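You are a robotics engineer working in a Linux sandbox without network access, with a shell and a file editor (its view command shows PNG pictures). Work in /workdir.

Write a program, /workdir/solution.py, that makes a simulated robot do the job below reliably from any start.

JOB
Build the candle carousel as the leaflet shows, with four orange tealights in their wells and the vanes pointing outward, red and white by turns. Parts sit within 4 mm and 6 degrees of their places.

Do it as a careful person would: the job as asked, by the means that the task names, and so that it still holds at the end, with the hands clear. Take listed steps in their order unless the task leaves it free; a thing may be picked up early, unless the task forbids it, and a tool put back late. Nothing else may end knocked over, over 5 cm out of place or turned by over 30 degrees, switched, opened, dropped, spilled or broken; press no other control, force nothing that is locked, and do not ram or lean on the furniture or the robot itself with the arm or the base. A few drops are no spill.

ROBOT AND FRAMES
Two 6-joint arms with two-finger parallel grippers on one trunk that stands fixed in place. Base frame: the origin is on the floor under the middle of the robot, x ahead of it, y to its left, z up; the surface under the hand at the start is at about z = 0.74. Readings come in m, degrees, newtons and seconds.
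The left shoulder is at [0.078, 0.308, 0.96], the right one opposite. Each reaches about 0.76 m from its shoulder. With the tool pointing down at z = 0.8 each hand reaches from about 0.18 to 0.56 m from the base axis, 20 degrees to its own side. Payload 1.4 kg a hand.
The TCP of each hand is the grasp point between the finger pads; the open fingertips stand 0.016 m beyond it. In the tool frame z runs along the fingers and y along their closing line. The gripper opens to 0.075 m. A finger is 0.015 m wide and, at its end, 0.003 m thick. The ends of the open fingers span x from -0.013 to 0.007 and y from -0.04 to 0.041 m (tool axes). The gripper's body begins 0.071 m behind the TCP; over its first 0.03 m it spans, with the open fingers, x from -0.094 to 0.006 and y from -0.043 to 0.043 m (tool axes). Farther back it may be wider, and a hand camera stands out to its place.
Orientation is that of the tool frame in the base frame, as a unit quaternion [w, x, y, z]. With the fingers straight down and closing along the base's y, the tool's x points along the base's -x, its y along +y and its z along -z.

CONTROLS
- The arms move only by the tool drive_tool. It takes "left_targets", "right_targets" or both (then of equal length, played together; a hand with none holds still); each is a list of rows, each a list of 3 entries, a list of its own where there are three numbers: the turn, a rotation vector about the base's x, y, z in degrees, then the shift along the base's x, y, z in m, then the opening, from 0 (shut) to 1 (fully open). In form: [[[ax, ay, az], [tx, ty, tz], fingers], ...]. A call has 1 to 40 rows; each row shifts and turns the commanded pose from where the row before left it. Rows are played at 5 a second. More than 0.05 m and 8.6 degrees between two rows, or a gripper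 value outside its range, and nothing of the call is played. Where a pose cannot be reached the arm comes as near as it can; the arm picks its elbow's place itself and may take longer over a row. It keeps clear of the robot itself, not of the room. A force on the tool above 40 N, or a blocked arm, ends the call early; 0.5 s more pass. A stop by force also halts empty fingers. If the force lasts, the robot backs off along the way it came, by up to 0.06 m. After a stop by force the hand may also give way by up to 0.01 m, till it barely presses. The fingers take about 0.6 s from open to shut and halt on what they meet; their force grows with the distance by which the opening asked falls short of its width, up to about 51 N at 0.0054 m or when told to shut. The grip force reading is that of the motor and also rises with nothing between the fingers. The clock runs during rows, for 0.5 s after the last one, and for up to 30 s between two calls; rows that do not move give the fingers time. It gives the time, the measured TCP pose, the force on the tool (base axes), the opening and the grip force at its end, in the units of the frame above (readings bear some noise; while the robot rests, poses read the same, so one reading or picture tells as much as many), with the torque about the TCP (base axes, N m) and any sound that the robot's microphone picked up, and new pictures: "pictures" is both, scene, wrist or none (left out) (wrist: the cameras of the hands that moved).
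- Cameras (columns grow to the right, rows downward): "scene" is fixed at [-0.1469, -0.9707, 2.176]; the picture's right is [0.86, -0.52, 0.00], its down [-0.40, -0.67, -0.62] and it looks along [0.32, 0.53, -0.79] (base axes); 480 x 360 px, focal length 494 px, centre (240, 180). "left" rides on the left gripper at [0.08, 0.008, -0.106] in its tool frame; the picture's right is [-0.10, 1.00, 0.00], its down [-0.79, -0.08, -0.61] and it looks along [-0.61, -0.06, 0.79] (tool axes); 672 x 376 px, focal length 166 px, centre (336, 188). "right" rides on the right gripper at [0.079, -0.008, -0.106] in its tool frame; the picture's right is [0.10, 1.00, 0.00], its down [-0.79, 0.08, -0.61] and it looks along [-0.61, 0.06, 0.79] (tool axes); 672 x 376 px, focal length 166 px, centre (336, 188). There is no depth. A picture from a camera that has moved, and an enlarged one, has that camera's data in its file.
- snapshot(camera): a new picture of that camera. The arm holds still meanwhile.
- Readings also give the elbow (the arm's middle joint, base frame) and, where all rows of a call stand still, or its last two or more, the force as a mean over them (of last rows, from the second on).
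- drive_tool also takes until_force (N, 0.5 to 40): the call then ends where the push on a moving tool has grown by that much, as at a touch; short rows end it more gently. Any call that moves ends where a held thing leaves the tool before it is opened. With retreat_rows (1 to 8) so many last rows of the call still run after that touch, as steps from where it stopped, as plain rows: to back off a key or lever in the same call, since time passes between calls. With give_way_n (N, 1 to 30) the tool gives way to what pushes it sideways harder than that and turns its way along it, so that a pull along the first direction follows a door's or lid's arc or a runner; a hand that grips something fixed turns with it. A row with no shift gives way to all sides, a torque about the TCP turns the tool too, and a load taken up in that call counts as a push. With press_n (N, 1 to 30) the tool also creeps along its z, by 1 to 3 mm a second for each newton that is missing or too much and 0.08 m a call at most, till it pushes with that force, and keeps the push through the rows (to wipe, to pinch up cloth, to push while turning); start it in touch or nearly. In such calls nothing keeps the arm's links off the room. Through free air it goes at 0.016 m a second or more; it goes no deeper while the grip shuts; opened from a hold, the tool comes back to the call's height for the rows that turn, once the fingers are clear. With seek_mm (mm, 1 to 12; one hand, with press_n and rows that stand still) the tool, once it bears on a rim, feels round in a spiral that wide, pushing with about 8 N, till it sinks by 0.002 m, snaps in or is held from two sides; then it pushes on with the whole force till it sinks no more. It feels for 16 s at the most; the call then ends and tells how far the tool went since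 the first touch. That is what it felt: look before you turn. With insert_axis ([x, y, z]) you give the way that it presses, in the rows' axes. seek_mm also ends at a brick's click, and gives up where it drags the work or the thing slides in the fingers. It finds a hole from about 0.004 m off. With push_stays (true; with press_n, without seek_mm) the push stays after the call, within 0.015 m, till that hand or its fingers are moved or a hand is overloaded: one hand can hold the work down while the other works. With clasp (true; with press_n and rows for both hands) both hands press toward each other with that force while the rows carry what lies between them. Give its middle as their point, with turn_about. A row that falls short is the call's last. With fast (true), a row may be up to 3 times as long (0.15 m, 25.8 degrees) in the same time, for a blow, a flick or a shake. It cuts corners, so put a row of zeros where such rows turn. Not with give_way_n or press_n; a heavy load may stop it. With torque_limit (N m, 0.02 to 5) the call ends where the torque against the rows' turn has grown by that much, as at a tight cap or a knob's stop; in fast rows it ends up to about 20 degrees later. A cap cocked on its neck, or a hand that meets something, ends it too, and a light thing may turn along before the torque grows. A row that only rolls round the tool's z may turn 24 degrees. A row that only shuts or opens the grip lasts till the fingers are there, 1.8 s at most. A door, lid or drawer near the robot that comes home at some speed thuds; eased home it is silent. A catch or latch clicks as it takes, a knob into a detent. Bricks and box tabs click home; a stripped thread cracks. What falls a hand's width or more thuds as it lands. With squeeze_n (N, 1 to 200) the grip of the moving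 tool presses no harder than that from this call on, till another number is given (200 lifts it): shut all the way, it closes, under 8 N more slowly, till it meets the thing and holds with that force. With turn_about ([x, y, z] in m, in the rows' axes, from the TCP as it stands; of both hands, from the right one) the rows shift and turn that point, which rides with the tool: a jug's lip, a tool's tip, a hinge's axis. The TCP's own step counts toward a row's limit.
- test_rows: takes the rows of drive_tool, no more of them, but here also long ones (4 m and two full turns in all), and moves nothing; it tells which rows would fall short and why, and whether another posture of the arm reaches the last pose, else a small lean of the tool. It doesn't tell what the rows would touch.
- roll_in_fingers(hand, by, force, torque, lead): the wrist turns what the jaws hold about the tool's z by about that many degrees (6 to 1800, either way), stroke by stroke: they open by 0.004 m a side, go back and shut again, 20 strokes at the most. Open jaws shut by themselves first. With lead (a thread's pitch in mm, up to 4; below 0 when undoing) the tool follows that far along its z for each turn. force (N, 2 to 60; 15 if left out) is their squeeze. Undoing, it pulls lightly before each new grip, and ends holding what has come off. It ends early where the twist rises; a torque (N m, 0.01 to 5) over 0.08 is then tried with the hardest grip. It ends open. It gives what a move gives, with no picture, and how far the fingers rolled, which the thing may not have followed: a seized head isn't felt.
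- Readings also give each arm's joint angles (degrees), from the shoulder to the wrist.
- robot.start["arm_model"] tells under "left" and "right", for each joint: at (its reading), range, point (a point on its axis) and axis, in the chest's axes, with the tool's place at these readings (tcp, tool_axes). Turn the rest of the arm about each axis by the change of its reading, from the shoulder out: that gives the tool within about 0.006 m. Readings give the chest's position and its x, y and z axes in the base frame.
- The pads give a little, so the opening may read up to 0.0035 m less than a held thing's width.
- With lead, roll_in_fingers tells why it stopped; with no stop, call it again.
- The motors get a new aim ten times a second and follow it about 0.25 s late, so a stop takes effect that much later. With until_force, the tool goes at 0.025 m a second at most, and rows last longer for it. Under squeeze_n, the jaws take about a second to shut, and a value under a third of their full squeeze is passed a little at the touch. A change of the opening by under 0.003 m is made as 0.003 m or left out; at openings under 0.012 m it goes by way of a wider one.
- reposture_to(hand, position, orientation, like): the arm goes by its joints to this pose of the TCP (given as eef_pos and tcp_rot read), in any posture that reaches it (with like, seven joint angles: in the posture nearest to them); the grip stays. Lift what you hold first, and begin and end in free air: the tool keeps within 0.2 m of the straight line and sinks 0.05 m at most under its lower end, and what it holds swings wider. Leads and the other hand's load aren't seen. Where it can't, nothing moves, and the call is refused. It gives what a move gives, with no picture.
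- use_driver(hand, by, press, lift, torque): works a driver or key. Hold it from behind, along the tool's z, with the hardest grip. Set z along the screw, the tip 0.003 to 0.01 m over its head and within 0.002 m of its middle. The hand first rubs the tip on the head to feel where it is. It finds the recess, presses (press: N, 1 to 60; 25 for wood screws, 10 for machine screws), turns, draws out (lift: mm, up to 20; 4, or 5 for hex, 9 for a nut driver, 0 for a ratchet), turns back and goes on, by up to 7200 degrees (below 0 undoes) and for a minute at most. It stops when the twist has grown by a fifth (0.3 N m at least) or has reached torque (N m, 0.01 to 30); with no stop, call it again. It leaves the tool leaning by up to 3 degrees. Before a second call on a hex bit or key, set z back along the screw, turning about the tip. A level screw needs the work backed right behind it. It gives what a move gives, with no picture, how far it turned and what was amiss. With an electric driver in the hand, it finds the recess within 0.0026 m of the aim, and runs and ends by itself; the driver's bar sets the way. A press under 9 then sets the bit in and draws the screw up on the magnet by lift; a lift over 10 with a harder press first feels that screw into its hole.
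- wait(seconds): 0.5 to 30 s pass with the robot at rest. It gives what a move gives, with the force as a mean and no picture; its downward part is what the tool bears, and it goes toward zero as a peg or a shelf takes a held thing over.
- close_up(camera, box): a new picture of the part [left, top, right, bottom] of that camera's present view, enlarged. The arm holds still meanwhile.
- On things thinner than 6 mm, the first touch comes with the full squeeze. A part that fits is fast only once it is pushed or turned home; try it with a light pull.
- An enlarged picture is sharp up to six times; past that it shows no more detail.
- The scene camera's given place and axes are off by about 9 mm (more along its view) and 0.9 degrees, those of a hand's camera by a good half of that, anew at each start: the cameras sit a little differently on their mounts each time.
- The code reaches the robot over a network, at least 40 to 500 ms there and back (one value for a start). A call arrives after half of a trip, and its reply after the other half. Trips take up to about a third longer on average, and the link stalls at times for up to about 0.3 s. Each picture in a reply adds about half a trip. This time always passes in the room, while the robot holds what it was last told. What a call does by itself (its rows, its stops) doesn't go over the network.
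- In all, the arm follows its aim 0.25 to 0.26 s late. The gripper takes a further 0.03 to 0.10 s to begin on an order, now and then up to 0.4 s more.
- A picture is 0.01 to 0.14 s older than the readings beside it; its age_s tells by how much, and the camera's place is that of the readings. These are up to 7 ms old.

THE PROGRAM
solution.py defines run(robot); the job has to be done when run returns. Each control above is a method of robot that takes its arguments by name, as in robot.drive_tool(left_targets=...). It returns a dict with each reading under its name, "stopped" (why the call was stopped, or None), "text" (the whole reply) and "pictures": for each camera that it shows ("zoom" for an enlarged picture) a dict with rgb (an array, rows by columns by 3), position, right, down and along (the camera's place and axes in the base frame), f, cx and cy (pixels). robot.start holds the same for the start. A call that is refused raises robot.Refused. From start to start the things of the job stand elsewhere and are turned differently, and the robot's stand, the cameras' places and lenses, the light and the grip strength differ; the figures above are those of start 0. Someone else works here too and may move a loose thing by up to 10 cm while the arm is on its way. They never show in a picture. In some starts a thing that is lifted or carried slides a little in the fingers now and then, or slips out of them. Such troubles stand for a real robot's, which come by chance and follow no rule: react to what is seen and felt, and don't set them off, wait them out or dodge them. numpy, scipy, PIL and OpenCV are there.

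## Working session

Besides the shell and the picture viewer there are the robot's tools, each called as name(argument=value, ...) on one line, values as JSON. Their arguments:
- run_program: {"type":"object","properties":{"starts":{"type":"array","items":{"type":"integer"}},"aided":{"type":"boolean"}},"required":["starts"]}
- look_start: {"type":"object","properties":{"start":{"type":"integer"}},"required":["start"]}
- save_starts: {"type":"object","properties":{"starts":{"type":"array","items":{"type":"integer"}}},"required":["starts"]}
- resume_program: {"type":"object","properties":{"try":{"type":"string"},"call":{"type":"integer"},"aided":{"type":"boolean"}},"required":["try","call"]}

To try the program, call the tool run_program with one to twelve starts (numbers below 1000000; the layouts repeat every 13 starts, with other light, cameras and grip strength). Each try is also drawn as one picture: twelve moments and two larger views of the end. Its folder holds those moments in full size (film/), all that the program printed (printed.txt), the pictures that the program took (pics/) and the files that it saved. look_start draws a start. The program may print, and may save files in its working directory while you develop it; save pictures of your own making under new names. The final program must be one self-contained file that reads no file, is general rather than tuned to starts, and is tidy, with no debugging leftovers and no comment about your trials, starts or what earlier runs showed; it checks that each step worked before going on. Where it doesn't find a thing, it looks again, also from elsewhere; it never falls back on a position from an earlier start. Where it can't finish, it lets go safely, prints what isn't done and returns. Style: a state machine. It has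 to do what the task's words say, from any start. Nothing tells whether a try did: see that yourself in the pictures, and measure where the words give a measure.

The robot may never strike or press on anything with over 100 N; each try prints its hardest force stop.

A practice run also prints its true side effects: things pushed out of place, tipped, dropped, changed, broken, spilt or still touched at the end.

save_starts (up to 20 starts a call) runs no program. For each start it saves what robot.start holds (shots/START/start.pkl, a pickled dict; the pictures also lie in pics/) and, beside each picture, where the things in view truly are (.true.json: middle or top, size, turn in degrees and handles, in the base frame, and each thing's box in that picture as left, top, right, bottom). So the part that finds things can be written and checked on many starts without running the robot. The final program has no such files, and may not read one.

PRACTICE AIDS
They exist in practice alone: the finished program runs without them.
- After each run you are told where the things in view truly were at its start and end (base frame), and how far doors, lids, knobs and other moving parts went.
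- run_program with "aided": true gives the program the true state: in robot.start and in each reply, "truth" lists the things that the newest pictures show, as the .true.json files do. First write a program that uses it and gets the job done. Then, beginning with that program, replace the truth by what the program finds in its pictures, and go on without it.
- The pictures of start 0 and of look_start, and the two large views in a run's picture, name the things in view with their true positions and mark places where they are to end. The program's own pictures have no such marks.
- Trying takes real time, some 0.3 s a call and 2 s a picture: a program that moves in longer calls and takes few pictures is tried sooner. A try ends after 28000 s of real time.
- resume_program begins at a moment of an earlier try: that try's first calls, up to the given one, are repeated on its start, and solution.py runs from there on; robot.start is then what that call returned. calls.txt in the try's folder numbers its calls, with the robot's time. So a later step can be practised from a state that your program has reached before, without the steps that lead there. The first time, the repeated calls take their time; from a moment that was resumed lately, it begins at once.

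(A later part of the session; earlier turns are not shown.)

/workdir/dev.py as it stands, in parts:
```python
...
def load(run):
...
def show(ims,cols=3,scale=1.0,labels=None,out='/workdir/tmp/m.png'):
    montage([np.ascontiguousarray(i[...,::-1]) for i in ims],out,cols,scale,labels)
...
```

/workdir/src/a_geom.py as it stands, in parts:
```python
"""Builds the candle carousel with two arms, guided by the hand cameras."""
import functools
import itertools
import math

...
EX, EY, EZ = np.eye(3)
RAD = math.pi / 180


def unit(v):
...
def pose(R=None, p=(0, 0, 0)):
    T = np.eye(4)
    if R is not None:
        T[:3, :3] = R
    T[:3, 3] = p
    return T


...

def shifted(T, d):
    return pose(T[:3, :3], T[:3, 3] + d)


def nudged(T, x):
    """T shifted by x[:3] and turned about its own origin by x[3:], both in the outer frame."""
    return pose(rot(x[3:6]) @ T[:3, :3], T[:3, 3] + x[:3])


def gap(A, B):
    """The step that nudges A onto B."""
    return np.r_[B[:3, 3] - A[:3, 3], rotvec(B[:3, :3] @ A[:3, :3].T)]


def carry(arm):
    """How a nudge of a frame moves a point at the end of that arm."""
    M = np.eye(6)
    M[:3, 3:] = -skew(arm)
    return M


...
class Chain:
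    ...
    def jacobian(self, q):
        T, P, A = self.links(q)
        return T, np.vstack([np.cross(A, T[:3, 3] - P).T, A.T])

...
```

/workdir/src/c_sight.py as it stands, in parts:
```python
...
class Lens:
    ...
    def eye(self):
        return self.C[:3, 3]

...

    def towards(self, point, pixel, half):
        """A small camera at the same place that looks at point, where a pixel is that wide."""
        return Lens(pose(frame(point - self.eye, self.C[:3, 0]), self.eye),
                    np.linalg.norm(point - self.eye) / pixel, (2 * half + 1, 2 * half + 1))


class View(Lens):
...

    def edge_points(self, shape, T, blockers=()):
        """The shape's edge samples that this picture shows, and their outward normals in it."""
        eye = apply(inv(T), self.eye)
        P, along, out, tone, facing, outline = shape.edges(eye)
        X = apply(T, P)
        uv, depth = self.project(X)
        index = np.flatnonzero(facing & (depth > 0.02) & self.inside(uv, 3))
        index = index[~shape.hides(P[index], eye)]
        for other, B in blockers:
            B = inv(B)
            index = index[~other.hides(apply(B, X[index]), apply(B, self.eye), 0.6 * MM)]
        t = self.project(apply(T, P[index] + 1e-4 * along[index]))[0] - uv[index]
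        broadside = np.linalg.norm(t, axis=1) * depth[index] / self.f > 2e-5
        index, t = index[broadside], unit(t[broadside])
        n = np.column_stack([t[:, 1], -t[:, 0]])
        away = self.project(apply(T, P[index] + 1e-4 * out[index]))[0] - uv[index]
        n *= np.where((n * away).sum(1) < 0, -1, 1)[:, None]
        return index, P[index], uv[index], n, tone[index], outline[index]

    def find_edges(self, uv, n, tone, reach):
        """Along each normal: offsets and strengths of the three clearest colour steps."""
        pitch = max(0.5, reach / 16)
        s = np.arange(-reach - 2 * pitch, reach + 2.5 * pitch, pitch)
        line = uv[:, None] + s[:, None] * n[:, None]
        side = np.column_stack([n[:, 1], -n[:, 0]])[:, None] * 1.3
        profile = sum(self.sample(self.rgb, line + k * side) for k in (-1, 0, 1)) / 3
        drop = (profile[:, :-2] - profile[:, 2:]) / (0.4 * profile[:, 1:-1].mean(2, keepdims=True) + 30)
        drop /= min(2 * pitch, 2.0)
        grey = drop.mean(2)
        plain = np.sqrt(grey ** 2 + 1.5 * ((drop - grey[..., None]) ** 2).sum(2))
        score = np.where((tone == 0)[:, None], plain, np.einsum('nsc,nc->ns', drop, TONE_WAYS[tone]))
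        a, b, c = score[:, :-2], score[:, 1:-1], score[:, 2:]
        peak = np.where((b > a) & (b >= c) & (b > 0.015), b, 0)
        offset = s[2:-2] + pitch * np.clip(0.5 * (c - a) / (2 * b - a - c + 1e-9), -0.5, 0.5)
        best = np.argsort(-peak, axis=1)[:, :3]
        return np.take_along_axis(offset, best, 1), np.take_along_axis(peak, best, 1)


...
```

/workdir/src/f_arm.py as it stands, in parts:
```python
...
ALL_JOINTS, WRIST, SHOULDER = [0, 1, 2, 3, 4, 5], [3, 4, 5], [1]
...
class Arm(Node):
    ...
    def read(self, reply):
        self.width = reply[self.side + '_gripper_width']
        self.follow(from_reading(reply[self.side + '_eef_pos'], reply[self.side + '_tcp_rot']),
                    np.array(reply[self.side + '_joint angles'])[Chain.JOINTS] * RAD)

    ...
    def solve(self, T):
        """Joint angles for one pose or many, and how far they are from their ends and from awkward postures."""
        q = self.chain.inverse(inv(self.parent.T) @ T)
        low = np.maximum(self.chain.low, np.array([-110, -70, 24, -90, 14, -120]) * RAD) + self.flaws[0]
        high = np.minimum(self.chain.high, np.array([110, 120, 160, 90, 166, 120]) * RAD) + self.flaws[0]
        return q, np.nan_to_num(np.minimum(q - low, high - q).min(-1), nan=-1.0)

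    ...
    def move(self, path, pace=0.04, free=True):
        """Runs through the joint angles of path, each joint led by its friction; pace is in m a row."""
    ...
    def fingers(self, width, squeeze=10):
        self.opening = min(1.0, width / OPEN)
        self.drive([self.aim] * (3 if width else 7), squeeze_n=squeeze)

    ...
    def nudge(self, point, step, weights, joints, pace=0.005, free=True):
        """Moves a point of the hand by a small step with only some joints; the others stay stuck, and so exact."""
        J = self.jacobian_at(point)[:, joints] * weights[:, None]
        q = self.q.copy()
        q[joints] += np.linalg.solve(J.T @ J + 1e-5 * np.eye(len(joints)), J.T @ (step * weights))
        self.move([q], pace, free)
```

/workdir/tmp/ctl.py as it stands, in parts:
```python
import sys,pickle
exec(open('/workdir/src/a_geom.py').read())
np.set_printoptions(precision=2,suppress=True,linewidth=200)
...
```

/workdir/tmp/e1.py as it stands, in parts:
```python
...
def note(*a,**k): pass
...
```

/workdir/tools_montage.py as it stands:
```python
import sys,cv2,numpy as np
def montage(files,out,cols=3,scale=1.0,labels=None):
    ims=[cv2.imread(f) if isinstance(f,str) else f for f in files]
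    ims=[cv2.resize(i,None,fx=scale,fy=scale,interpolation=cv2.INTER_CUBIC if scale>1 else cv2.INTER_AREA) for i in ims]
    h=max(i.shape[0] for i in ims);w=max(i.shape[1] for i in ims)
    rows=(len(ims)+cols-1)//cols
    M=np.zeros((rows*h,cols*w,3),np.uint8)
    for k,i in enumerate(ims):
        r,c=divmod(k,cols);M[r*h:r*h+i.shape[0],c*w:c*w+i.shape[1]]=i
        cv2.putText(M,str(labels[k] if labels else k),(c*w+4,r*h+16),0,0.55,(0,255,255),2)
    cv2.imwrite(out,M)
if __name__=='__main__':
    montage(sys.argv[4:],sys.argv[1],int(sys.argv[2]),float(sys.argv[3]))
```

```bash
cd /workdir && cat src/e_belief.py src/f_arm.py src/d_grips.py
```

```text
# ---------------------------------------------------------------- what is known, and how well

class Setback(Exception):
    """A step did not work out."""


class Belief:
    """One Kalman filter over the flaws of both arms and the poses of all things."""

    def __init__(self):
        self.P, self.members = np.zeros((0, 0)), []

    def enrol(self, member, covariance):
        n = len(self.P)
        self.P = block_diag(self.P, covariance)
        self.members.append(member)
        return slice(n, len(self.P))

    def correct(self, H, values, noise):
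        PH = self.P @ H.T
        gain = PH @ np.linalg.inv(H @ PH + noise)
        self.P = self.P - gain @ PH.T
        self.P = (self.P + self.P.T) / 2
        for member in self.members:
            member.absorb(gain[member.slot] @ values)

    def fade(self, slot, keep, covariance):
        """Keeps only that share of what is known of the slot, and adds new doubt."""
        self.P[slot] *= np.reshape(keep, (-1, 1))
        self.P[:, slot] *= keep
        self.P[slot, slot] += covariance


class Node:
    """A frame that rides on a parent frame, or stands in the room if it has none."""

    def __init__(self, belief, local, parent, covariance):
        self.belief, self.local, self.parent = belief, local, parent
        self.slot = belief.enrol(self, covariance)

    @property
    def T(self):
        return self.parent.T @ self.local if self.parent else self.local

    def absorb(self, step):
        self.local = nudged(self.local, step)

    def own_jacobian(self):
        return np.eye(6)

    def jacobian(self, point):
        """How the filter's state shifts this frame at a point of the room, and turns it."""
        J = self.parent.jacobian(point) if self.parent else np.zeros((6, len(self.belief.P)))
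        J[:, self.slot] += carry(point - self.T[:3, 3]) @ self.axes() @ self.own_jacobian()
        return J

    def axes(self):
        return np.kron(np.eye(2), self.parent.T[:3, :3] if self.parent else np.eye(3))

    def against(self, other):
        """The jacobian of this frame as seen from another."""
        point = self.T[:3, 3]
        return self.jacobian(point) - (other.jacobian(point) if other else 0)

    def attach(self, parent):
        """From now on the frame rides on that parent."""
        T, J, M = self.T, self.against(parent), np.eye(len(self.belief.P))
        self.parent, self.local = parent, inv(parent.T) @ T if parent else T
        M[self.slot] = self.axes().T @ J
        self.belief.P = M @ self.belief.P @ M.T

    def reset(self, local, parent, covariance):
        self.local, self.parent = local, parent
        self.belief.fade(self.slot, 0.0, covariance)

    def loosen(self, covariance):
        self.belief.fade(self.slot, 1.0, covariance)

    def rides_on(self, other):
        return self is other or bool(self.parent and self.parent.rides_on(other))


class Thing(Node):
    """One thing of the job. seat is the name of its place once it has been put there."""

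    def __init__(self, belief, kind):
        super().__init__(belief, np.eye(4), None, doubt(1, 1))
        self.kind, self.shape = kind, kind.shape
        self.known, self.seat, self.views = False, None, []

    @property
    def middle(self):
        return apply(self.T, self.shape.middle)


# ---------------------------------------------------------------- arms

OPEN = 0.075
FINGERTIP = 0.016
ALL_JOINTS, WRIST, SHOULDER = [0, 1, 2, 3, 4, 5], [3, 4, 5], [1]


@functools.lru_cache(maxsize=None)
def jaws_shape(opening):
    """Both fingers in the tool frame; the opening is in mm."""
    s = Shape()
    stations = [(16, -5, 0, 2.65), (1.7, -17.6, 0, 5.2), (-10.9, -29.1, 0.75, 7.4), (-26, -42.6, 1.6, 13.7),
                (-36, -53, 2.2, 17.9), (-50, -90, 3.1, 23.7)]
    for side in (1, -1):
        rings = [[(x, side * (opening / 2 + y), z) for x, y in ((6, inner), (back, inner), (back, outer), (6, outer))]
                 for z, back, inner, outer in stations]
        for a, b in zip(rings, rings[1:]):
            s.prism(a, b, 'dark', lambda p, q: p[2] == q[2] == 16 or (p[2] != q[2] and (q[2] > -40 or p[0] > 0)))
        s.box((-94, side * opening / 2, -70), (6, side * (opening / 2 + 28), -50), None)
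    return s.done()


def jaws(width):
    return jaws_shape(round(width / MM))


def palm_shape():
    """The rail, the camera's rod and the camera."""
    s = Shape(3)
    s.box((-94, -45, -101), (6, 45, -70), None)
    s.box((-20, -13, -114), (45, 13, -98), None)
    s.box((45, -23, -124), (99, 23, -89), None)
    return s.done()


PALM = palm_shape()


class Arm(Node):
    """One arm. As a frame it is the tool, where it truly is; q are the true joint angles."""

    # The filter's flaws per joint: offset, sag under the load, play, and what is left over.
    FLAWS = np.array([[1.0, 1.0, 1.2, 2.5, 2.5, 2.5], [0, 0.08, 0.1, 0.5, 0.7, 0],
                      [0.04, 0.05, 0.05, 0.04, 0.04, 0.05], [0.07, 0.1, 0.15, 0.2, 0.15, 0.2]]) * RAD
    USUAL = np.array([[0] * 6, [0, 0.05, 0, 0.3, 0.4, 0], [-0.14, -0.05, -0.03, -0.04, -0.06, 0], [0] * 6]) * RAD
    # How far the aim has to lead a joint before it moves up or down, against its friction.
    FRICTION = np.array([[0.4, 1.4, 1.0, 1.1, 1.05, 0.75], [-0.4, -1.8, -1.6, -1.1, -1.05, -0.75]]) * RAD
    RADII = np.array([0.045] * 4 + [0.04] * 5 + [0.042, 0.04, 0.04, 0.034, 0.034])

    def __init__(self, robot, side, belief):
        self.robot, self.side, self.sign, self.belief = robot, side, 1 if side == 'left' else -1, belief
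        start = robot.start
        self.chain = Chain(start['arm_model'][side], pose(np.array(start['chest axes']).T, start['chest position']))
        self.shoulder = self.chain.points[0]
        lever = carry(-self.shoulder)
        self.parent = Node(belief, np.eye(4), None, lever @ doubt([1.5, 1.5, 5], [0.4, 0.7, 0.05]) @ lever.T)
        self.flaws = self.USUAL.copy()
        self.slot = belief.enrol(self, np.diag(self.FLAWS.ravel() ** 2))
        self.mount = pose(frame([-0.609, -0.06 * self.sign, 0.791], [-0.097 * self.sign, 0.9953, 0]),
                          [0.0798, 0.008 * self.sign, -0.1061])
        self.camera = Node(belief, self.mount, self, doubt([5, 3.5, 5], 0.6))
        self.motors, self.play = None, np.zeros(6)
        self.read(start)
        self.aim, self.opening, self.friction = self.motors.copy(), 1.0, self.FRICTION.copy()
        self.cast, self.held = np.zeros(2), None

    def absorb(self, step):
        self.flaws += step.reshape(4, 6)
        self.place()

    def place(self):
        self.q = self.motors + (self.flaws * self.weights).sum(0)
        self.local, self.J = self.chain.jacobian(self.q)

    def own_jacobian(self):
        return np.hstack([self.J * w for w in self.weights])

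    def loads(self, q):
        """The torque of the arm's own weight at each joint."""
        T, P, A = self.chain.links(q)
        places = np.array([P[0], *((P[1:4] + P[2:5]) / 2), P[5], apply(T, (-0.044, 0, -0.09))])
        beyond = np.triu(np.ones((6, 6))) * [0, 1.24, 0.85, 0.46, 0.35, 0.6]
        levers = beyond @ places - beyond.sum(1)[:, None] * P
        return 9.81 * (levers[:, 0] * A[:, 1] - levers[:, 1] * A[:, 0])

    def follow(self, T, q):
        """Takes in where the motors are, from the tool's pose as read and rough joint angles."""
        guess, J = self.chain.jacobian(q)
        trust = np.repeat([1e4, 1e3], 3)
        q = q + np.linalg.lstsq(np.vstack([J * trust[:, None], np.eye(6) * 1.5e3]),
                                np.r_[gap(guess, T) * trust, np.zeros(6)], rcond=None)[0]
        if self.motors is not None:
            moved = q - self.motors
            self.play = np.clip(self.play + moved / (0.15 * RAD) * (np.abs(moved) > 0.05 * RAD), -1, 1)
            keep = np.exp(-(np.abs(moved) + 0.3 * np.abs(moved).max()) / (25 * RAD))
            self.flaws[3] *= keep
            self.belief.fade(slice(self.slot.stop - 6, self.slot.stop), keep, np.diag((1 - keep ** 2) * self.FLAWS[3] ** 2))
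        self.motors, self.weights = q, np.array([np.ones(6), self.loads(q), self.play, np.ones(6)])
        self.place()

    def read(self, reply):
        self.width = reply[self.side + '_gripper_width']
        self.follow(from_reading(reply[self.side + '_eef_pos'], reply[self.side + '_tcp_rot']),
                    np.array(reply[self.side + '_joint angles'])[Chain.JOINTS] * RAD)

    def pose_at(self, q):
        return self.parent.T @ self.chain.forward(q)

    def balls(self, q):
        """The tool's pose, and the middles of balls that cover the links."""
        T, P, A = self.chain.links(q)
        motor = unit(P[4] - P[5] - (P[4] - P[5]) @ A[5] * A[5])
        middles = [*np.linspace(P[1], P[2], 5)[1:], *np.linspace(P[2], P[3], 6)[1:], P[4] + 0.025 * motor, P[4],
                   (P[3] + P[5]) / 2, P[5] - 0.01 * T[:3, 2], P[5] + 0.02 * T[:3, 2]]
        return self.parent.T @ T, apply(self.parent.T, middles)

    def solve(self, T):
        """Joint angles for one pose or many, and how far they are from their ends and from awkward postures."""
        q = self.chain.inverse(inv(self.parent.T) @ T)
        low = np.maximum(self.chain.low, np.array([-110, -70, 24, -90, 14, -120]) * RAD) + self.flaws[0]
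        high = np.minimum(self.chain.high, np.array([110, 120, 160, 90, 166, 120]) * RAD) + self.flaws[0]
        return q, np.nan_to_num(np.minimum(q - low, high - q).min(-1), nan=-1.0)

    def lens(self, T=None):
        whole = self.robot.start['pictures'][self.side]
        C = self.camera.T if T is None else T @ self.camera.local
        return Lens(C, whole['f'], whole['rgb'].shape[1::-1], (whole['cx'], whole['cy']))

    def view(self, picture):
        C = pose(frame(picture['along'], picture['right']), picture['position'])
        self.follow(C @ inv(self.mount), self.motors)
        return View(picture, self.camera.T, self.cast)

    def look(self, points, border=0.008):
        """A picture that shows the points as large as is of use."""
        lens = self.lens()
        uv, depth = lens.project(np.atleast_2d(points))
        scale = lens.f / np.maximum(depth, 0.03)
        low = np.clip(uv - border * scale[:, None], 0, lens.size).min(0)
        high = np.clip(uv + border * scale[:, None], 0, lens.size).max(0)
        half = lens.size / 2 * min(1, max(*((high - low) / lens.size), 1 / 6, 0.2 * MM * scale.mean()))
        centre = np.clip((low + high) / 2, half, lens.size - half)
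        box = [int(round(x)) for x in (*(centre - half), *(centre + half))]
        return self.view(self.robot.close_up(camera=self.side, box=box)['pictures']['zoom'])

    def drive(self, aims, **options):
        """Plays the motors' aims, in rows that are short enough."""
        rows, T = [], self.chain.forward(self.aim)
        for aim in aims:
            step = gap(T, self.chain.forward(aim))
            count = int(max(np.linalg.norm(step[:3]) / 0.044, np.linalg.norm(step[3:]) / (7.6 * RAD))) + 1
            for q in np.linspace(self.aim, aim, count + 1)[1:]:
                last, T = T, self.chain.forward(q)
                step = gap(last, T)
                rows.append([(step[3:] / RAD).tolist(), step[:3].tolist(), self.opening])
            self.aim = aim
        for first in range(0, len(rows), 40):
            reply = self.robot.drive_tool(**{self.side + '_targets': rows[first:first + 40]}, **options)
            self.read(reply)
            if reply['stopped']:
                self.aim = self.motors.copy()
                raise Setback(f'the {self.side} arm was stopped: {reply["stopped"]}')

    def move(self, path, pace=0.04, free=True):
        """Runs through the joint angles of path, each joint led by its friction; pace is in m a row."""
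        goals = [self.motors] + [q - self.q + self.motors - self.flaws[1] * (self.loads(q) - self.weights[1]) for q in path]
        steps = [gap(self.chain.forward(a), self.chain.forward(b)) for a, b in zip(goals, goals[1:])]
        marks = np.cumsum([0] + [max(np.linalg.norm(s[:3]), 0.33 * np.linalg.norm(s[3:]), 1e-6) for s in steps])
        times = np.linspace(0, 1, int(1.35 * marks[-1] / pace) + 3)
        times = marks[-1] * (0.3 * times + 0.7 * times ** 2 * (3 - 2 * times))
        ways = np.diff(goals, axis=0)
        ways = np.sign(ways) * (np.abs(ways) > 0.04 * RAD)
        middle, half = self.friction.mean(0), (self.friction[0] - self.friction[1]) / 2
        aims = [np.array([np.interp(t, marks, column) for column in np.transpose(goals)]) + middle
                + half * ways[min(np.searchsorted(marks, t, 'right'), len(ways)) - 1] for t in times]
        self.drive(aims + [aims[-1]] * 3 + [goals[-1] + middle] * free)
        if free:
            miss = np.clip(goals[-1] - self.motors, -0.6 * RAD, 0.6 * RAD)
            for k, way in enumerate((1, -1)):
                learned = self.friction[k] + 0.7 * miss * (ways[-1] == way)
                self.friction[k] = way * np.clip(way * learned, 0.25 * way * self.FRICTION[k], 1.9 * way * self.FRICTION[k])

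    def relax(self):
        """Aims each joint where it is, so that the arm presses on nothing."""
        self.drive([self.motors + self.friction.mean(0)] * 2)

    def fingers(self, width, squeeze=10):
        self.opening = min(1.0, width / OPEN)
        self.drive([self.aim] * (3 if width else 7), squeeze_n=squeeze)

    def line(self, T, least=1 * RAD):
        """Joint angles along the straight way to the pose T."""
        step = gap(self.T, T)
        count = int(np.linalg.norm(step[:3]) / 0.015) + 1
        q, room = self.solve(np.array([nudged(self.T, step * (k + 1) / count) for k in range(count)]))
        if room[-1] < least or room.min() < -2 * RAD:
            raise Setback(f'the {self.side} arm cannot reach')
        return list(q)

    def glide(self, T, pace=0.012, free=True):
        self.move(self.line(T), pace, free)

    def jacobian_at(self, point):
        return carry(point - self.T[:3, 3]) @ np.kron(np.eye(2), self.parent.T[:3, :3]) @ self.J

    def nudge(self, point, step, weights, joints, pace=0.005, free=True):
        """Moves a point of the hand by a small step with only some joints; the others stay stuck, and so exact."""
        J = self.jacobian_at(point)[:, joints] * weights[:, None]
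        q = self.q.copy()
        q[joints] += np.linalg.solve(J.T @ J + 1e-5 * np.eye(len(joints)), J.T @ (step * weights))
        self.move([q], pace, free)


# ---------------------------------------------------------------- ways to hold the parts

class Grip:
    """The tool's pose in the frame of a part that it holds, across a width; good tells if it will do for fitting."""

    def __init__(self, G, width, cost=0.0, good=True):
        self.G, self.width, self.cost, self.good = G, width, cost, good

    def turned(self, spin):
        grip = Grip(pose(rot(EZ * spin)) @ self.G, self.width, self.cost, self.good)
        grip.source = self.source
        return grip

    @property
    def wide(self):
        """The opening with which the fingers come and go."""
        return min(OPEN, self.width + 0.014)


def grips_at(shape, point, closing, way, width, bite, pitches, cost=0.0, good=True):
    """Grips on a point that lies bite (mm) deep between the pads, pitched about the closing line from way."""
    found = []
    for sense, pitch in itertools.product((1, -1), pitches):
        R = frame(way, sense * cross(closing, way)) @ rot(-EY * pitch * RAD)
        G = pose(R, np.array(point) * MM - R @ (-0.0005, 0, FINGERTIP - bite * MM))
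        if min(clearance(jaws_shape(round(width + 1.5)), G, shape, np.eye(4), 0.01), clearance(PALM, G, shape, np.eye(4), 0.01) - 0.006) > 0:
            found.append(Grip(G, width * MM, cost + (wrap(pitch - 25, 360) / 60) ** 2 * good, good and -10 <= pitch <= 65))
            found[-1].source = found[-1]
    return found


def round_grips(kind, *bands):
    """Grips across a round part; a band gives height, width, bite and cost."""
    pitches = sorted({*range(-20, 66, 10), *range(-165, 181, 15)} - {-15, 15, 45})
    grips = [g for h, width, bite, cost in bands for g in grips_at(kind.shape, (0, 0, h), EY, -EZ, width, bite, pitches, cost)]
    return [g for g in grips if g.G[1, 1] > 0]


def vane_grips():
    shape, blade = RED_VANE.shape, rot(BLADE_PITCH * EX)
    grips = []
    for x, z, bite, cost in ((11, 7, 4, 0), (16, 7, 4, 0.1), (3, 7, 4, 0.2), (13, 9, 3, 0.4)):
        grips += grips_at(shape, (x, 0, z), EY, -EZ, 8, bite, range(-165, 181, 15), cost)
    for way in (EY, -EY):
        grips += grips_at(shape, (15, 0, 6.25), EZ, way, 12.5, 3.5, range(-45, 46, 15), 0.5, False)
        grips += grips_at(shape, (0, 0, -6), EX, way, 8, 3, range(-60, 61, 20), 1.0, False)
        grips += grips_at(shape, blade @ (64, -8 * way[1], 0) + BLADE_AXIS * EZ, blade[:, 2], blade @ way, 2.2, 7,
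                          range(-40, 41, 20), 0.4, False)
    return grips + grips_at(shape, (72, 0, BLADE_AXIS), blade[:, 2], -EX, 2.2, 7, range(-40, 41, 20), 0.3, False)


@functools.lru_cache(maxsize=None)
def grips_of(kind):
    if kind in VANES:
        return vane_grips() if kind is RED_VANE else grips_of(RED_VANE)
    return round_grips(kind, *{
        TEALIGHT: [(11.5, 38, 3, 0), (13, 38, 2.5, 0.4)],
        SPINDLE: [(55, 6, 9, 0), (75, 6, 9, 0), (95, 6, 9, 0.2), (120, 6, 9, 0.6)],
        TREE: [(51, 30, 3, 0.1), (35, 40, 3, 0.1), (18, 50, 6, 0), (66.5, 20, 3, 0.6)],
        HUB: [(-12, 59.8, 7, 0), (-7, 59.8, 5, 0.2)],
        FINIAL: [(13, 16, 6, 0), (19, 16, 5, 0.3)]}[kind])
```

```bash
cd /workdir && cat src/g_scene.py; cat exp/log.py; cat tmp/d3.py tmp/d5.py tmp/e1.py; ls runs tmp exp
```

```text
# ---------------------------------------------------------------- the scene

INVENTORY = list(FLAT) + [HUB, TREE] + [TEALIGHT] * 4 + [FINIAL, SPINDLE] + list(VANES) * 3
WARM = ('wood', 'wax', 'brass')
GRID = 0.003
WORK_AREA = np.stack(np.meshgrid(np.arange(0.1, 0.8, GRID), np.arange(-0.62, 0.66, GRID), TABLE + 0.02), -1)[:, :, 0]


class Scene:
    """Both arms and all things, kept up to date from the hand cameras."""

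    def __init__(self, robot):
        self.belief = Belief()
        self.arms = [Arm(robot, side, self.belief) for side in ('left', 'right')]
        self.things = [Thing(self.belief, kind) for kind in INVENTORY]
        self.base = self.things[0]

    def of_kind(self, *kinds):
        return [t for t in self.things if t.kind in kinds]

    def other(self, arm):
        return self.arms[arm is self.arms[0]]

    def blockers(self, skip=None):
        found = [(t.shape, t.T) for t in self.things if t.known and t is not skip]
        return found + [(s, arm.T) for arm in self.arms if arm is not skip for s in (jaws(arm.width), PALM)]

    def masks(self, kind, skip=None):
        """What has to be left out of a picture before the kind's colour is judged."""
        alike = WARM if kind.colour in WARM else (kind.colour,)
        masks = [(jaws(arm.width).pieces + PALM.pieces[:2], arm.T) for arm in self.arms]
        for t in self.things:
            if t.known and t is not skip and (t.kind.colour in alike or kind in BOARDS):
                masks.append((t.shape.pieces, t.T))
            elif t.known and t.kind in BOARDS and kind.colour in WARM[:2]:
                masks.append((t.shape.pieces[1:], t.T))
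        return masks

    def weigh(self, arm, node, fit):
        """Corrects the belief by a fit, unless the two are too far apart for both to be right."""
        step, H = gap(node.T, fit.T), fit.rows @ node.against(arm.camera)
        values, turn = fit.values + fit.rows @ step, np.linalg.norm(step[3:])
        bend = doubt(turn * (0.1 * turn + 0.5 * np.linalg.norm(step[:3])) / MM, 0.3 * turn ** 2 / RAD)
        noise = fit.noise + fit.rows @ bend @ fit.rows.T
        fit.surprise = values @ np.linalg.solve(H @ self.belief.P @ H.T + noise, values)
        if fit.surprise > 45:
            return False
        self.belief.correct(H, values, noise * max(1.0, fit.surprise / 12))
        fit.view.C = arm.camera.T
        return True

    def measure(self, arm, view, node, shape, least=0.55):
        """Fits the shape where the node is thought to be; tells whether the picture bears that out."""
        view.C, H = arm.camera.T, node.against(arm.camera)
        fit = Fit(view, shape, node.T, H @ self.belief.P @ H.T * 1.5 + doubt(0.2, 0.2), self.blockers(node))
        return fit.support >= least and fit.shown > 0.12 and self.weigh(arm, node, fit)

    def seeds(self, view, kind):
        """Places where the picture has a spot of the kind's colour and size that nothing known explains."""
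        if kind is LEAFLET:
            return [self.base.middle + (x, y, -0.003) for x, y in ((0.22, 0.03), (0.3, -0.05))]
        field = ramp(view.field(kind.colour, WORK_AREA, self.masks(kind)), 0.35, 0.9)
        size = kind.blob / GRID
        spots = cv2.GaussianBlur(field, (0, 0), size) - cv2.GaussianBlur(field, (0, 0), 2.2 * size)
        peaks = (spots == ndimage.maximum_filter(spots, int(kind.span / GRID))) & (spots > 0.12)
        return WORK_AREA[peaks][np.argsort(-spots[peaks])]

    def first_doubt(self, kind, view, T):
        """How well a silhouette tells the pose: well across the line of sight, poorly along it."""
        if kind in FLAT:
            return doubt(12, 5) if kind is BASE else doubt([10, 10, 2], [0.5, 0.5, 4])
        ray = unit(apply(T, kind.heart) - view.eye)
        covariance = doubt(2, 11)
        covariance[:3, :3] += np.outer(ray, ray) * (0.008 / min(ray[2], -0.4)) ** 2
        lever = carry(T[:3, 3] - apply(T, kind.heart))
        return lever @ covariance @ lever.T

    def guesses(self, view, thing, point):
        kind, floor = thing.kind, TABLE + (0 if thing.kind in FLAT else 0.006)
        if self.base.known and kind not in FLAT:
            top = view.on_level(view.project(point)[0], self.base.T[2, 3])
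            floor = top[2] if np.abs(apply(inv(self.base.T), top)).max() < 0.075 else floor
        match = Match(view, kind, point, self.masks(kind, thing), 1.3 if kind in BOARDS else 0.6)
        return match.guesses(floor, 8 if kind.folds == 1 else 4)

    def judge(self, thing, T, views):
        """Refines a guess in each of the pictures in turn; gives how well they bear it out, and the result."""
        kind, marks = thing.kind, []
        covariance, blockers, masks = self.first_doubt(kind, views[0], T), self.blockers(thing), self.masks(kind, thing)
        for view in views:
            fit = Fit(view, kind.shape, T, covariance, blockers)
            marks.append(math.sqrt(fit.support * max(likeness(view, kind, fit.T, masks), 0)))
            T, covariance = fit.T, fit.covariance + doubt(1.5, 1.5)
        return np.mean(marks), T

    def adopt(self, arm, view, thing, T):
        """Takes the thing to be where a search of the picture has found it."""
        T = thing.kind.nearest(T, thing.T)
        seen = inv(view.C) @ T
        if thing.kind in FLAT:
            level = pose(frame(EZ, T[:3, 0]), [*T[:2, 3], TABLE - thing.shape.corners[:, 2].min()])
            thing.reset(level, None, doubt([40, 40, 0.1 if thing is self.base else 1], [0.03, 0.03, 10]))
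        else:
            thing.reset(T, None, 2 * self.first_doubt(thing.kind, view, T))
        thing.known = True
        self.weigh_again(arm, view, thing, seen)

    def weigh_again(self, arm, view, thing, seen):
        """Weighs a pose in the camera's frame that may be far from the belief, in two goes."""
        for _ in range(2):
            fit = Fit(view, thing.shape, view.C @ seen, doubt(2, 2), self.blockers(thing))
            if not fit.support or not self.weigh(arm, thing, fit):
                return False
        return True

    def find(self, arm, view, thing, points):
        """Searches the picture round the points for the thing; points that lead nowhere are used up."""
        while points:
            point = points.pop(0)
            marks = [self.judge(thing, T, [view]) for T in self.guesses(view, thing, point)]
            mark, T = max(marks, key=lambda m: m[0], default=(0, None))
            note('find', thing.kind.name, point, mark)
            if mark > thing.kind.mark:
                self.adopt(arm, view, thing, T)
                thing.views = [view]
                return True
        return False

    def scan(self, arm, view, kinds=INVENTORY):
        """Looks in the picture for the things that are missing."""
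        for kind in dict.fromkeys(kinds):
            missing = [t for t in self.of_kind(kind) if not t.known]
            points = list(self.seeds(view, kind)[:len(missing) + 3]) if missing else []
            for thing in missing:
                if self.find(arm, view, thing, points):
                    points = [p for p in points if np.linalg.norm(p - thing.middle) > 0.6 * kind.span]

import pickle as _pk, time as _tm
class Logged:
    """Development only: records every call."""
    def __init__(s, r):
        s.r = r; s.start = r.start; s.Refused = r.Refused; s.n = 0; s.tag = ''
        s.f = open('log.pkl', 'wb'); s.dump('start', {}, r.start)
    def dump(s, name, k, rep):
        rep = dict(rep)
        rep['pictures'] = {c: {**p, 'rgb': cv2.imencode('.jpg', p['rgb'][..., ::-1], [1, 97, cv2.IMWRITE_JPEG_SAMPLING_FACTOR, cv2.IMWRITE_JPEG_SAMPLING_FACTOR_444])[1]} for c, p in rep.get('pictures', {}).items()}
        _pk.dump((s.n, name, k, rep, s.tag), s.f); s.f.flush()
    def note(s, name, **k):
        _pk.dump((s.n, 'note:' + name, k, {'pictures': {}}, s.tag), s.f); s.f.flush()
    def __getattr__(s, name):
        def call(**k):
            s.n += 1
            rep = getattr(s.r, name)(**k); s.dump(name, k, rep); return rep
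        return call
from dev import *
import time
exec(lib('a_geom','b_shapes','c_sight','d_parts','e_belief','f_arm','g_scene'))
class Fake: pass
def replay(s):
    L=load(f'runs/012_start{s}'); r=Fake(); r.start=L[0][3]; sc=Scene(r)
    for n,name,k,rep,tag in L[1:]:
        if 'left_eef_pos' in rep and name=='drive_tool':
            for a in sc.arms: a.read(rep)
        if rep['pictures']:
            a=sc.arms[k['camera']=='right']; v=a.view(list(rep['pictures'].values())[0])
            if tag=='wide0': a.cast=v.table_cast(WORK_AREA[130:300,80:170]); v.cast=a.cast
            yield sc,a,v,tag
if __name__=='__main__':
  ims=[]
  for s in map(int,sys.argv[1:]):
    for sc,a,v,tag in replay(s):
        if tag=='mid0':
          items=[]
          for kind in (BASE,FLAT[2 if a.side=='left' else 1]):
            t=time.time(); best=(0,None)
            for p in sc.seeds(v,kind)[:3]:
                for T in sc.guesses(v,kind,p):
                    m=sc.judge(kind,T,[v]); 
                    if m[0]>best[0]: best=m
            print(s,a.side,kind.name,round(best[0],2),None if best[1] is None else best[1][:3,3],round(time.time()-t,2))
            if best[1] is not None: items.append((kind.shape,best[1]))
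          ims.append(draw(v,items))
  show(ims,3,0.9)
__name__='x'
exec(open('tmp/d3.py').read())
import json
NOTES=[]
def note(*a): NOTES.append(a)
def truth(s):
    tr={}
    for c in('scene','left','right'):
        for t in json.load(open(f'shots/{s}/pics/000_{c}.true.json'))['things']: tr[(t['name'],tuple(t['centre']))]=t
    return list(tr.values())
ims=[]
for s in map(int,sys.argv[1:]):
    t0=time.time(); NOTES.clear(); keep=[]
    for sc,a,v,tag in replay(s):
        if tag=='wide0': continue
        if sc.base.known and not sc.measure(a,v,sc.base,sc.base.shape) and tag=='mid0':
            m,T=max((sc.judge(sc.base,T,[v]) for T in sc.guesses(v,sc.base,sc.base.middle)),key=lambda m:m[0])
            print('  refind base',round(m,2),sc.weigh_again(a,v,sc.base,inv(v.C)@BASE.nearest(T,sc.base.T)))
        if tag in('mid0','tile'):
            sc.scan(a,v,[BASE,SPINDLE_BOARD,HUB,TREE,TEALIGHT,FINIAL,SPINDLE] if a.side=='left' else [BASE,VANE_BOARD,RED_VANE,WHITE_VANE])
        if tag=='mid0': keep.append(v)
    print(s,'t',round(time.time()-t0,1),'missing',[t.kind.name for t in sc.things if not t.known],' '.join(f"{n[1][:3]}{n[3]:.2f}" for n in NOTES if n[1][:3] in('whi','fin') or n[1]=='spindle' or n[3]<0.7))
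    for v in keep: ims.append(draw(v,[(t.shape,t.T) for t in sc.things if t.known and t.kind not in FLAT]))
show([ims[i] for i in (3,5,7,12,13,14,15,18,19)],3,0.95)
from dev import *
import time
def note(*a,**k): pass
exec(lib('a_geom','b_shapes','c_sight','d_parts','e_belief','f_arm','d_grips','g_scene'))
for k in (TEALIGHT,SPINDLE,TREE,HUB,FINIAL,RED_VANE):
    t=time.time(); g=grips_of(k); print(k.name,len(g),sum(x.good for x in g),round(time.time()-t,2), len(k.shape.skin))
print(len(jaws(0.02).skin),len(PALM.skin))
st=pickle.load(open('shots/0/start.pkl','rb'))
class R: start=st
sc=Scene(R)
for a in sc.arms:
    q,room=a.solve(a.T); print(q-a.q,room/RAD); print(a.balls(a.q)[1][-6:]-a.T[:3,3])
exp:
arm0.py
e1.py
e2.py
e3.py
e4.py
e5.py
e6.py
e7.py
e8.py
log.py

runs:
002_start1
003_start4
004_start0
006_start4
007_start13
007_start2
007_start6
008_start11
009_start2
009_start6
010_start2
011_start2
012_start0
012_start1
012_start10
012_start11
012_start12
012_start2
012_start3
012_start4
012_start5
012_start7
012_start8
012_start9
013_start4

tmp:
c1.py
c2.py
c3.py
cal2.py
calib.py
ctl.py
d1.py
d2.py
d3.py
d4.py
d5.py
d6.py
d7.py
d8.py
e1.py
g1.py
g2.py
g3.py
g4.py
g5.py
ik.py
k1.py
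k2.py
k3.py
k4.py
kin.pkl
kin0.py
m.png
m2.png
r1.py
s1.py
s2.py
s3.py
t1.py
v1.py
v2.py
vane.pkl
```

View /workdir/start0/pics/000_scene.png

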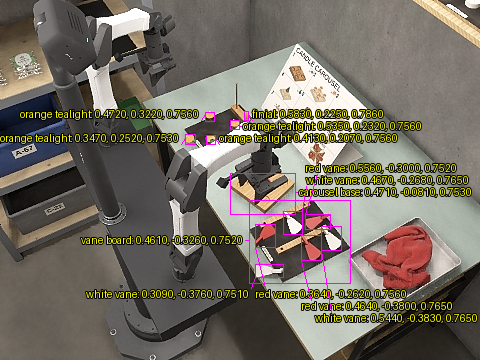

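```bash
cd /workdir && cat > tmp/f1.py <<'E'
from dev import *
import json
ims=[]
for s in (0,4,8):
    L=load(f'runs/012_start{s}')
    if s==0: print([(n,name,tag,k.get('camera'),k.get('box')) for n,name,k,rep,tag in L])
    for n,name,k,rep,tag in L:
        if tag=='mid0' and rep['pictures']: ims.append(list(rep['pictures'].values())[0]['rgb'])
show(ims,2,1.0)
print(open('shots/0/pics/000_scene.true.json').read()[:1800])
print(L[3][3].keys()); print(L[1][3]['text'])
E
./py tmp/f1.py; ls runs/013_start4 runs/013_start4/*/ | head -40; cat exp/e8.py | head -60
```

```text
[(0, 'start', '', None, None), (1, 'drive_tool', '', None, None), (2, 'drive_tool', '', None, None), (3, 'drive_tool', '', None, None), (4, 'drive_tool', '', None, None), (5, 'snapshot', 'wide0', 'left', None), (6, 'close_up', 'mid0', 'left', [183, 10, 489, 180]), (7, 'close_up', 'tile', 'left', [257, 20, 443, 124]), (8, 'close_up', 'tile', 'left', [258, 93, 445, 198]), (9, 'snapshot', 'wide0', 'right', None), (10, 'close_up', 'mid0', 'right', [183, 10, 489, 180]), (11, 'close_up', 'tile', 'right', [230, 23, 417, 127]), (12, 'close_up', 'tile', 'right', [228, 96, 415, 200]), (13, 'drive_tool', 'tile', None, None), (14, 'drive_tool', 'tile', None, None), (15, 'drive_tool', 'tile', None, None), (16, 'drive_tool', 'tile', None, None), (17, 'snapshot', 'wide1', 'left', None), (18, 'close_up', 'mid1', 'left', [183, 10, 489, 180]), (19, 'snapshot', 'wide1', 'right', None), (20, 'close_up', 'mid1', 'right', [183, 10, 489, 180])]
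{"time_s": 0.0, "things": [{"name": "carousel base", "centre": [0.471, -0.081, 0.753], "size": [0.164, 0.164, 0.026], "yaw": -163.0, "tilt": 0, "foot_top_z": [0.74, 0.766], "box": [230, 173, 295, 214]}, {"name": "spindle", "centre": [0.581, 0.295, 0.826], "size": [0.006, 0.006, 0.15], "yaw": -88.0, "tilt": 1, "foot_top_z": [0.751, 0.901]}, {"name": "wooden tree", "centre": [0.393, 0.147, 0.787], "size": [0.046, 0.046, 0.076], "yaw": 177.0, "tilt": 0, "foot_top_z": [0.749, 0.825]}, {"name": "vane hub", "centre": [0.504, 0.146, 0.764], "size": [0.057, 0.058, 0.03], "yaw": 6.0, "tilt": 0, "foot_top_z": [0.749, 0.779]}, {"name": "finial", "centre": [0.583, 0.225, 0.786], "size": [0.016, 0.016, 0.051], "yaw": -88.0, "tilt": 0, "foot_top_z": [0.761, 0.812], "box": [244, 111, 248, 120]}, {"name": "orange tealight", "centre": [0.347, 0.252, 0.753], "size": [0.038, 0.038, 0.015], "yaw": 85.0, "tilt": 20, "foot_top_z": [0.739, 0.768], "box": [185, 134, 195, 144]}, {"name": "orange tealight", "centre": [0.413, 0.207, 0.756], "size": [0.038, 0.038, 0.015], "yaw": 8.0, "tilt": 0, "foot_top_z": [0.749, 0.764], "box": [206, 135, 215, 144]}, {"name": "orange tealight", "centre": [0.472, 0.322, 0.756], "size": [0.038, 0.038, 0.015], "yaw": -46.0, "tilt": 0, "foot_top_z": [0.749, 0.764], "box": [205, 112, 214, 121]}, {"name": "orange tealight", "centre": [0.535, 0.232, 0.756], "size": [0.038, 0.038, 0.015], "yaw": -134.0, "tilt": 0, "foot_top_z": [0.749, 0.764], "box": [230, 120, 239, 129]}, {"name": "red vane", "centre": [0.364, -0.262, 0.756], "size": [0.088, 0.039, 0.032], "yaw": 18.0, "tilt": 6, "foot_top_z": [0.738, 0.774], "box": [255, 224, 275, 247]}, {"name": "white vane", "centre": [0.467, -0.268, 0.765], "size": [0.088, 0.039, 0.032], "yaw": -92.0, "tilt": 2, "foot_top_z": [0.7
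dict_keys(['stopped', 'text', 'clock', 'left_eef_pos', 'left_tcp_rot', 'left_wrist_force', 'left_wrist_torque', 'left_gripper_width', 'left_gripper_force', 'left_joint angles', 'left_elbow', 'right_eef_pos', 'right_tcp_rot', 'right_wrist_force', 'right_wrist_torque', 'right_gripper_width', 'right_gripper_force', 'right_joint angles', 'right_elbow', "right joints allow a turn about the tool's z of", 'chest position', 'chest axes', 'pictures'])
clock: 2.6
left_eef_pos: [0.3323, 0.2494, 1.0614]
left_tcp_rot: [0.14, 0.005, 0.99, -0.004]
left_wrist_force: [1.0, 0.9, -3.7]
left_wrist_torque: [-0.11, -0.11, -0.09]
left_gripper_width: 0.075
left_gripper_force: 0.0
left_joint angles: [10.4, -1.4, 0.0, 86.5, 79.0, 92.3, 9.6]
left_elbow: [0.0728, 0.2969, 1.224]
right_eef_pos: [0.2679, -0.0661, 0.9638]
right_tcp_rot: [0.011, -0.008, 1.0, -0.001]
right_wrist_force: [-0.1, -0.6, -0.5]
right_wrist_torque: [0.01, 0.0, 0.02]
right_gripper_width: 0.075
right_gripper_force: 0.1
right_joint angles: [43.4, 15.0, 0.0, 91.0, 73.1, 90.9, 42.5]
right_elbow: [0.1239, -0.239, 1.2151]
left joints allow a turn about the tool's z of: [140.0, -110.0]
chest position: [0.0001, -0.0, 0.9601]
chest axes: [[1.0, 0.0, 0.0], [0.0, 1.0, 0.0], [0.0, 0.0, 1.0]]
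runs/013_start4:
calls.txt
film
film.png
log.pkl
pics
printed.txt
solution.py

runs/013_start4/film/:
00_0s.png
01_0s.png
02_5s.png
03_5s.png
04_5s.png
05_11s.png
06_11s.png
07_17s.png
08_17s.png
09_17s.png
10_21s.png
11_21s.png

runs/013_start4/pics/:
000_left.json
000_left.png
000_right.json
000_right.png
000_scene.json
000_scene.png
015_zoom.json
015_zoom.png
016_left.json
016_left.png
017_right.json
017_right.png

def run(robot):
    robot = Logged(robot)
    L, R = Arm(robot, 'left'), Arm(robot, 'right')
    def P(s, y, tilt=50, roll=0):
        z = unit([0.35, -s * math.sin(tilt * RAD), -math.cos(tilt * RAD)])
        return pose(frame(z, [-1, 0, 0]) @ rot(EZ * roll * RAD), [0.36, s * y, 1.0])
    for a, s in ((L, 1), (R, -1)):
        a.grip = 0.3
        q = a.solve(P(s, 0.1)); a.go(q); a.go(q)
    q = L.solve(P(1, 0.025)); L.go(q); L.go(q)
    for y in (0.07, 0.05, 0.035, 0.025, 0.015):
        q = R.solve(P(-1, y)); R.go(q)
        print(y, (R.T[:3, 3] * 1e3).round(), (L.T[:3, 3] * 1e3).round(), R.reply['text'][:150].replace('\n', '|'))
    robot.close_up(camera='scene', box=[130, 60, 290, 220])
    robot.snapshot(camera='left'); robot.snapshot(camera='right')
    r = robot.test_rows(right_targets=[[[0, 0, 0], [0, 0.005, 0], 0.3]] * 12)
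    print(r['text'][:900])
```

View /workdir/tmp/m.png

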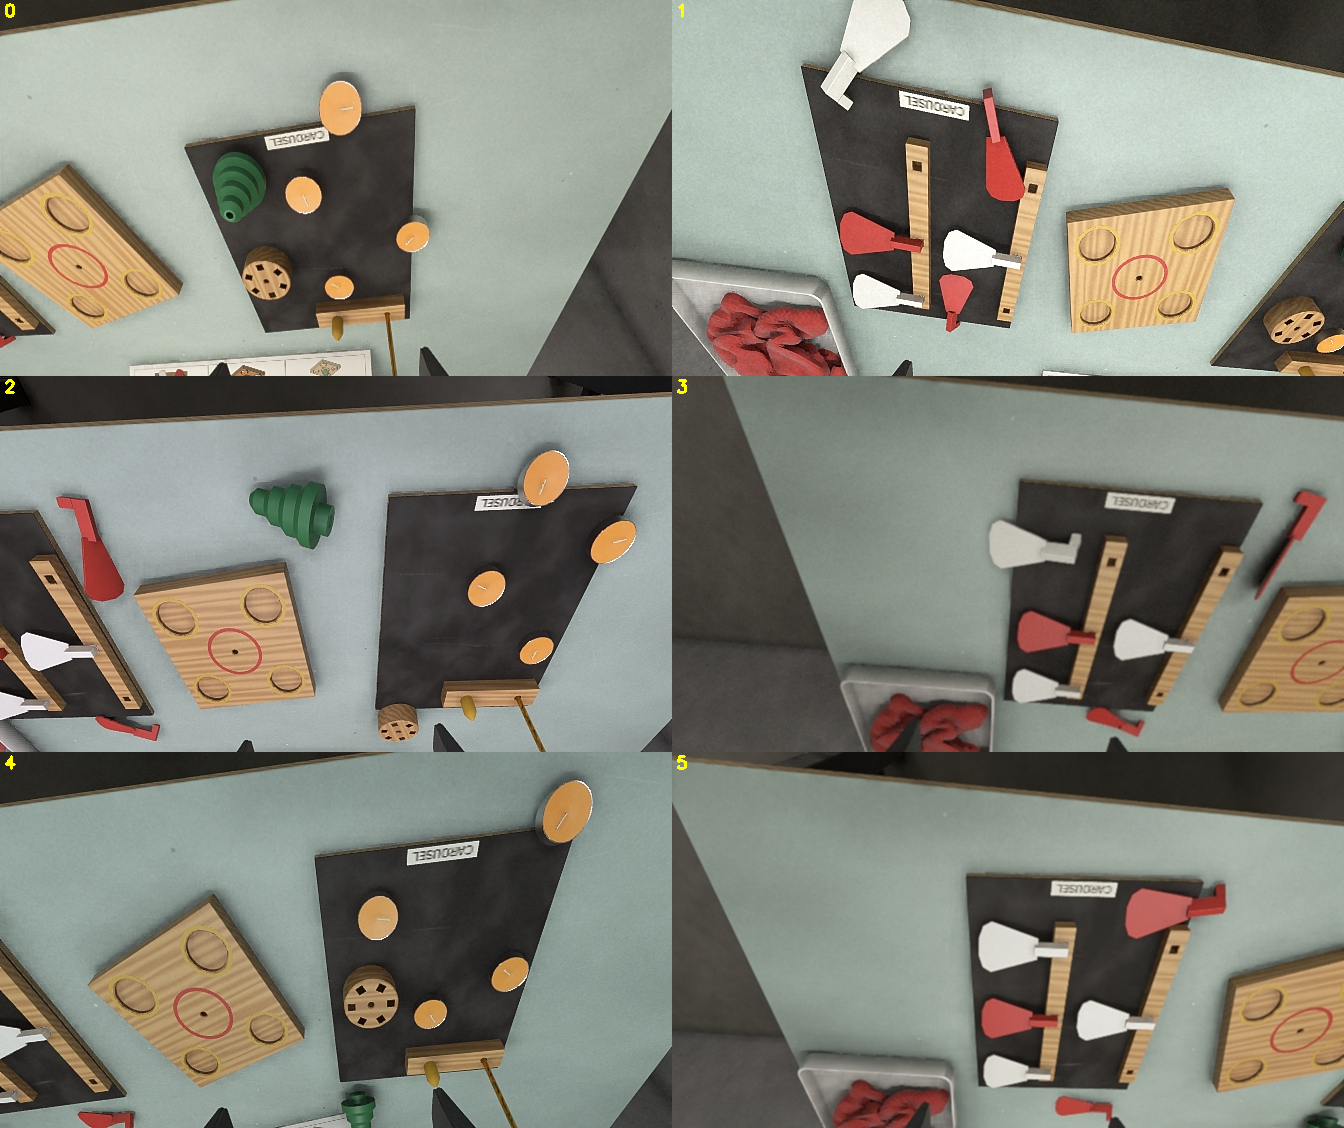

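```bash
cd /workdir && cat > tmp/p1.py <<'E'
import re
def sub(f,a,b,n=1):
    s=open(f).read(); assert s.count(a)>=1,(f,a); assert n!=1 or s.count(a)==1,(f,a,s.count(a)); open(f,'w').write(s.replace(a,b))
E
cat > tmp/p2.py <<'E'
exec(open('tmp/p1.py').read())
s=open('src/c_sight.py').read()
i=s.index('    def edge_points'); j=s.index('    def find_edges')
ep=s[i:j]; s=s[:i]+s[j:]
k=s.index('    def towards'); s=s[:k]+ep+s[k:]
open('src/c_sight.py','w').write(s)
sub('src/a_geom.py','import functools\n','import functools\nimport heapq\n')
sub('src/a_geom.py','RAD = math.pi / 180\n','RAD = math.pi / 180\nRANDOM = np.random.default_rng(0)\n')
sub('src/a_geom.py','''def shifted(T, d):
    return pose(T[:3, :3], T[:3, 3] + d)
''','''def shifted(T, d):
    T = np.array(T)
    T[..., :3, 3] += d
    return T


def backed(T, distance):
    """A tool's pose, drawn back along its fingers."""
    return shifted(T, -distance * T[..., :3, 2])


def poses(R, p):
    T = np.tile(np.eye(4), (len(R), 1, 1))
    T[:, :3, :3], T[:, :3, 3] = R, p
    return T
''')
sub('src/f_arm.py',"ALL_JOINTS, WRIST, SHOULDER = [0, 1, 2, 3, 4, 5], [3, 4, 5], [1]\n","JOINT_SETS = [list(s) for n in range(7) for s in itertools.combinations(range(6), n)]\n")
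s=open('src/f_arm.py').read()
i=s.index('    def jacobian_at')
s=s[:i]+'''    def nudge(self, point, step, weights, pace=0.005, free=True):
        """Moves a point of the hand by a small step, if that does any good. A joint that is left stuck stays exact,
        so only those move that gain more than they scatter; weights @ error tells how much an error matters."""
        J = weights @ carry(point - self.T[:3, 3]) @ np.kron(np.eye(2), self.parent.T[:3, :3]) @ self.J
        want, options = weights @ step, []
        for joints in JOINT_SETS:
            A, q = J[:, joints], self.q.copy()
            q[joints] += np.linalg.solve(A.T @ A + 300 * np.eye(len(joints)), A.T @ want)
            left = ((J @ (q - self.q) - want) ** 2).sum() + ((A * self.SCATTER[joints]) ** 2).sum()
            inside = np.minimum(q - self.low, self.high - q)[joints].min(initial=1) > -3 * RAD
            options.append((left + 0.02 * len(joints) + 1e3 * (not inside), joints, q))
        _, joints, q = min(options, key=lambda option: option[0])
        if joints:
            self.move([q], pace, free)
        return bool(joints)
'''
open('src/f_arm.py','w').write(s)
sub('src/f_arm.py','''        low = np.maximum(self.chain.low, np.array([-110, -70, 24, -90, 14, -120]) * RAD) + self.flaws[0]
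        high = np.minimum(self.chain.high, np.array([110, 120, 160, 90, 166, 120]) * RAD) + self.flaws[0]
        return q, np.nan_to_num(np.minimum(q - low, high - q).min(-1), nan=-1.0)
''','''        return q, np.nan_to_num(np.minimum(q - self.low, self.high - q).min(-1), nan=-1.0)
''')
sub('src/f_arm.py','''        self.local, self.J = self.chain.jacobian(self.q)
''','''        self.local, self.J = self.chain.jacobian(self.q)
        self.low = np.maximum(self.chain.low + 2 * RAD, self.SPAN[0]) + self.flaws[0]
        self.high = np.minimum(self.chain.high - 2 * RAD, self.SPAN[1]) + self.flaws[0]
''')
sub('src/f_arm.py','''    RADII = ''','''    SCATTER = np.array([0.09, 0.1, 0.12, 0.1, 0.1, 0.15]) * RAD
    SPAN = np.array([[-110, -70, 24, -90, 14, -120], [110, 120, 160, 90, 166, 120]]) * RAD
    RADII = ''')
sub('src/f_arm.py','''        if free:
            miss =''','''        if free:
            note('move', self.side, (goals[-1] - goals[0]) / RAD, (self.motors - goals[-1]) / RAD)
            miss =''')
E
./py tmp/p2.py; ./py - <<'E'
import pickle,numpy as np
st=pickle.load(open('/workdir/shots/0/start.pkl','rb'))
print(st['arm_model']['left']['range'], st['arm_model']['right']['range'])
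E
cat runs/013_start4/calls.txt | head -5; head -c 600 runs/013_start4/printed.txt
```

```text
[[-148.0, 173.0], [-88.0, 118.0], [0.0, 0.0], [2.0, 175.0], [-88.0, 88.0], [2.0, 178.0], [-118.0, 118.0]] [[-148.0, 173.0], [-88.0, 118.0], [0.0, 0.0], [2.0, 175.0], [-88.0, 88.0], [2.0, 178.0], [-118.0, 118.0]]
1 3.9 s drive_tool
2 5.2 s drive_tool
3 8.2 s drive_tool
4 9.5 s drive_tool
5 11.1 s drive_tool
0.07 [356. -70. 996.] [ 360.   24. 1001.] clock: 13.5|left_eef_pos: [0.3597, 0.0245, 1.0011]|left_tcp_rot: [0.153, -0.067, 0.892, -0.42]|left_wrist_force: [-4.7, 1.0, -3.3]|left_wrist_torque: 
0.05 [359. -51. 999.] [ 360.   24. 1001.] clock: 14.8|left_eef_pos: [0.3598, 0.0244, 1.0013]|left_tcp_rot: [0.153, -0.067, 0.892, -0.42]|left_wrist_force: [-4.1, 1.8, -2.7]|left_wrist_torque: 
0.035 [356. -37. 996.] [ 360.   24. 1001.] clock: 16.0|left_eef_pos: [0.36, 0.0244, 1.0015]|left_tcp_rot: [0.153, -0.068, 0.892, -0.419]|left_wrist_force: [-4.0, 2.0, -3.1]|left_wrist_torque: [
0.025 [ 358.  -26. 1
```

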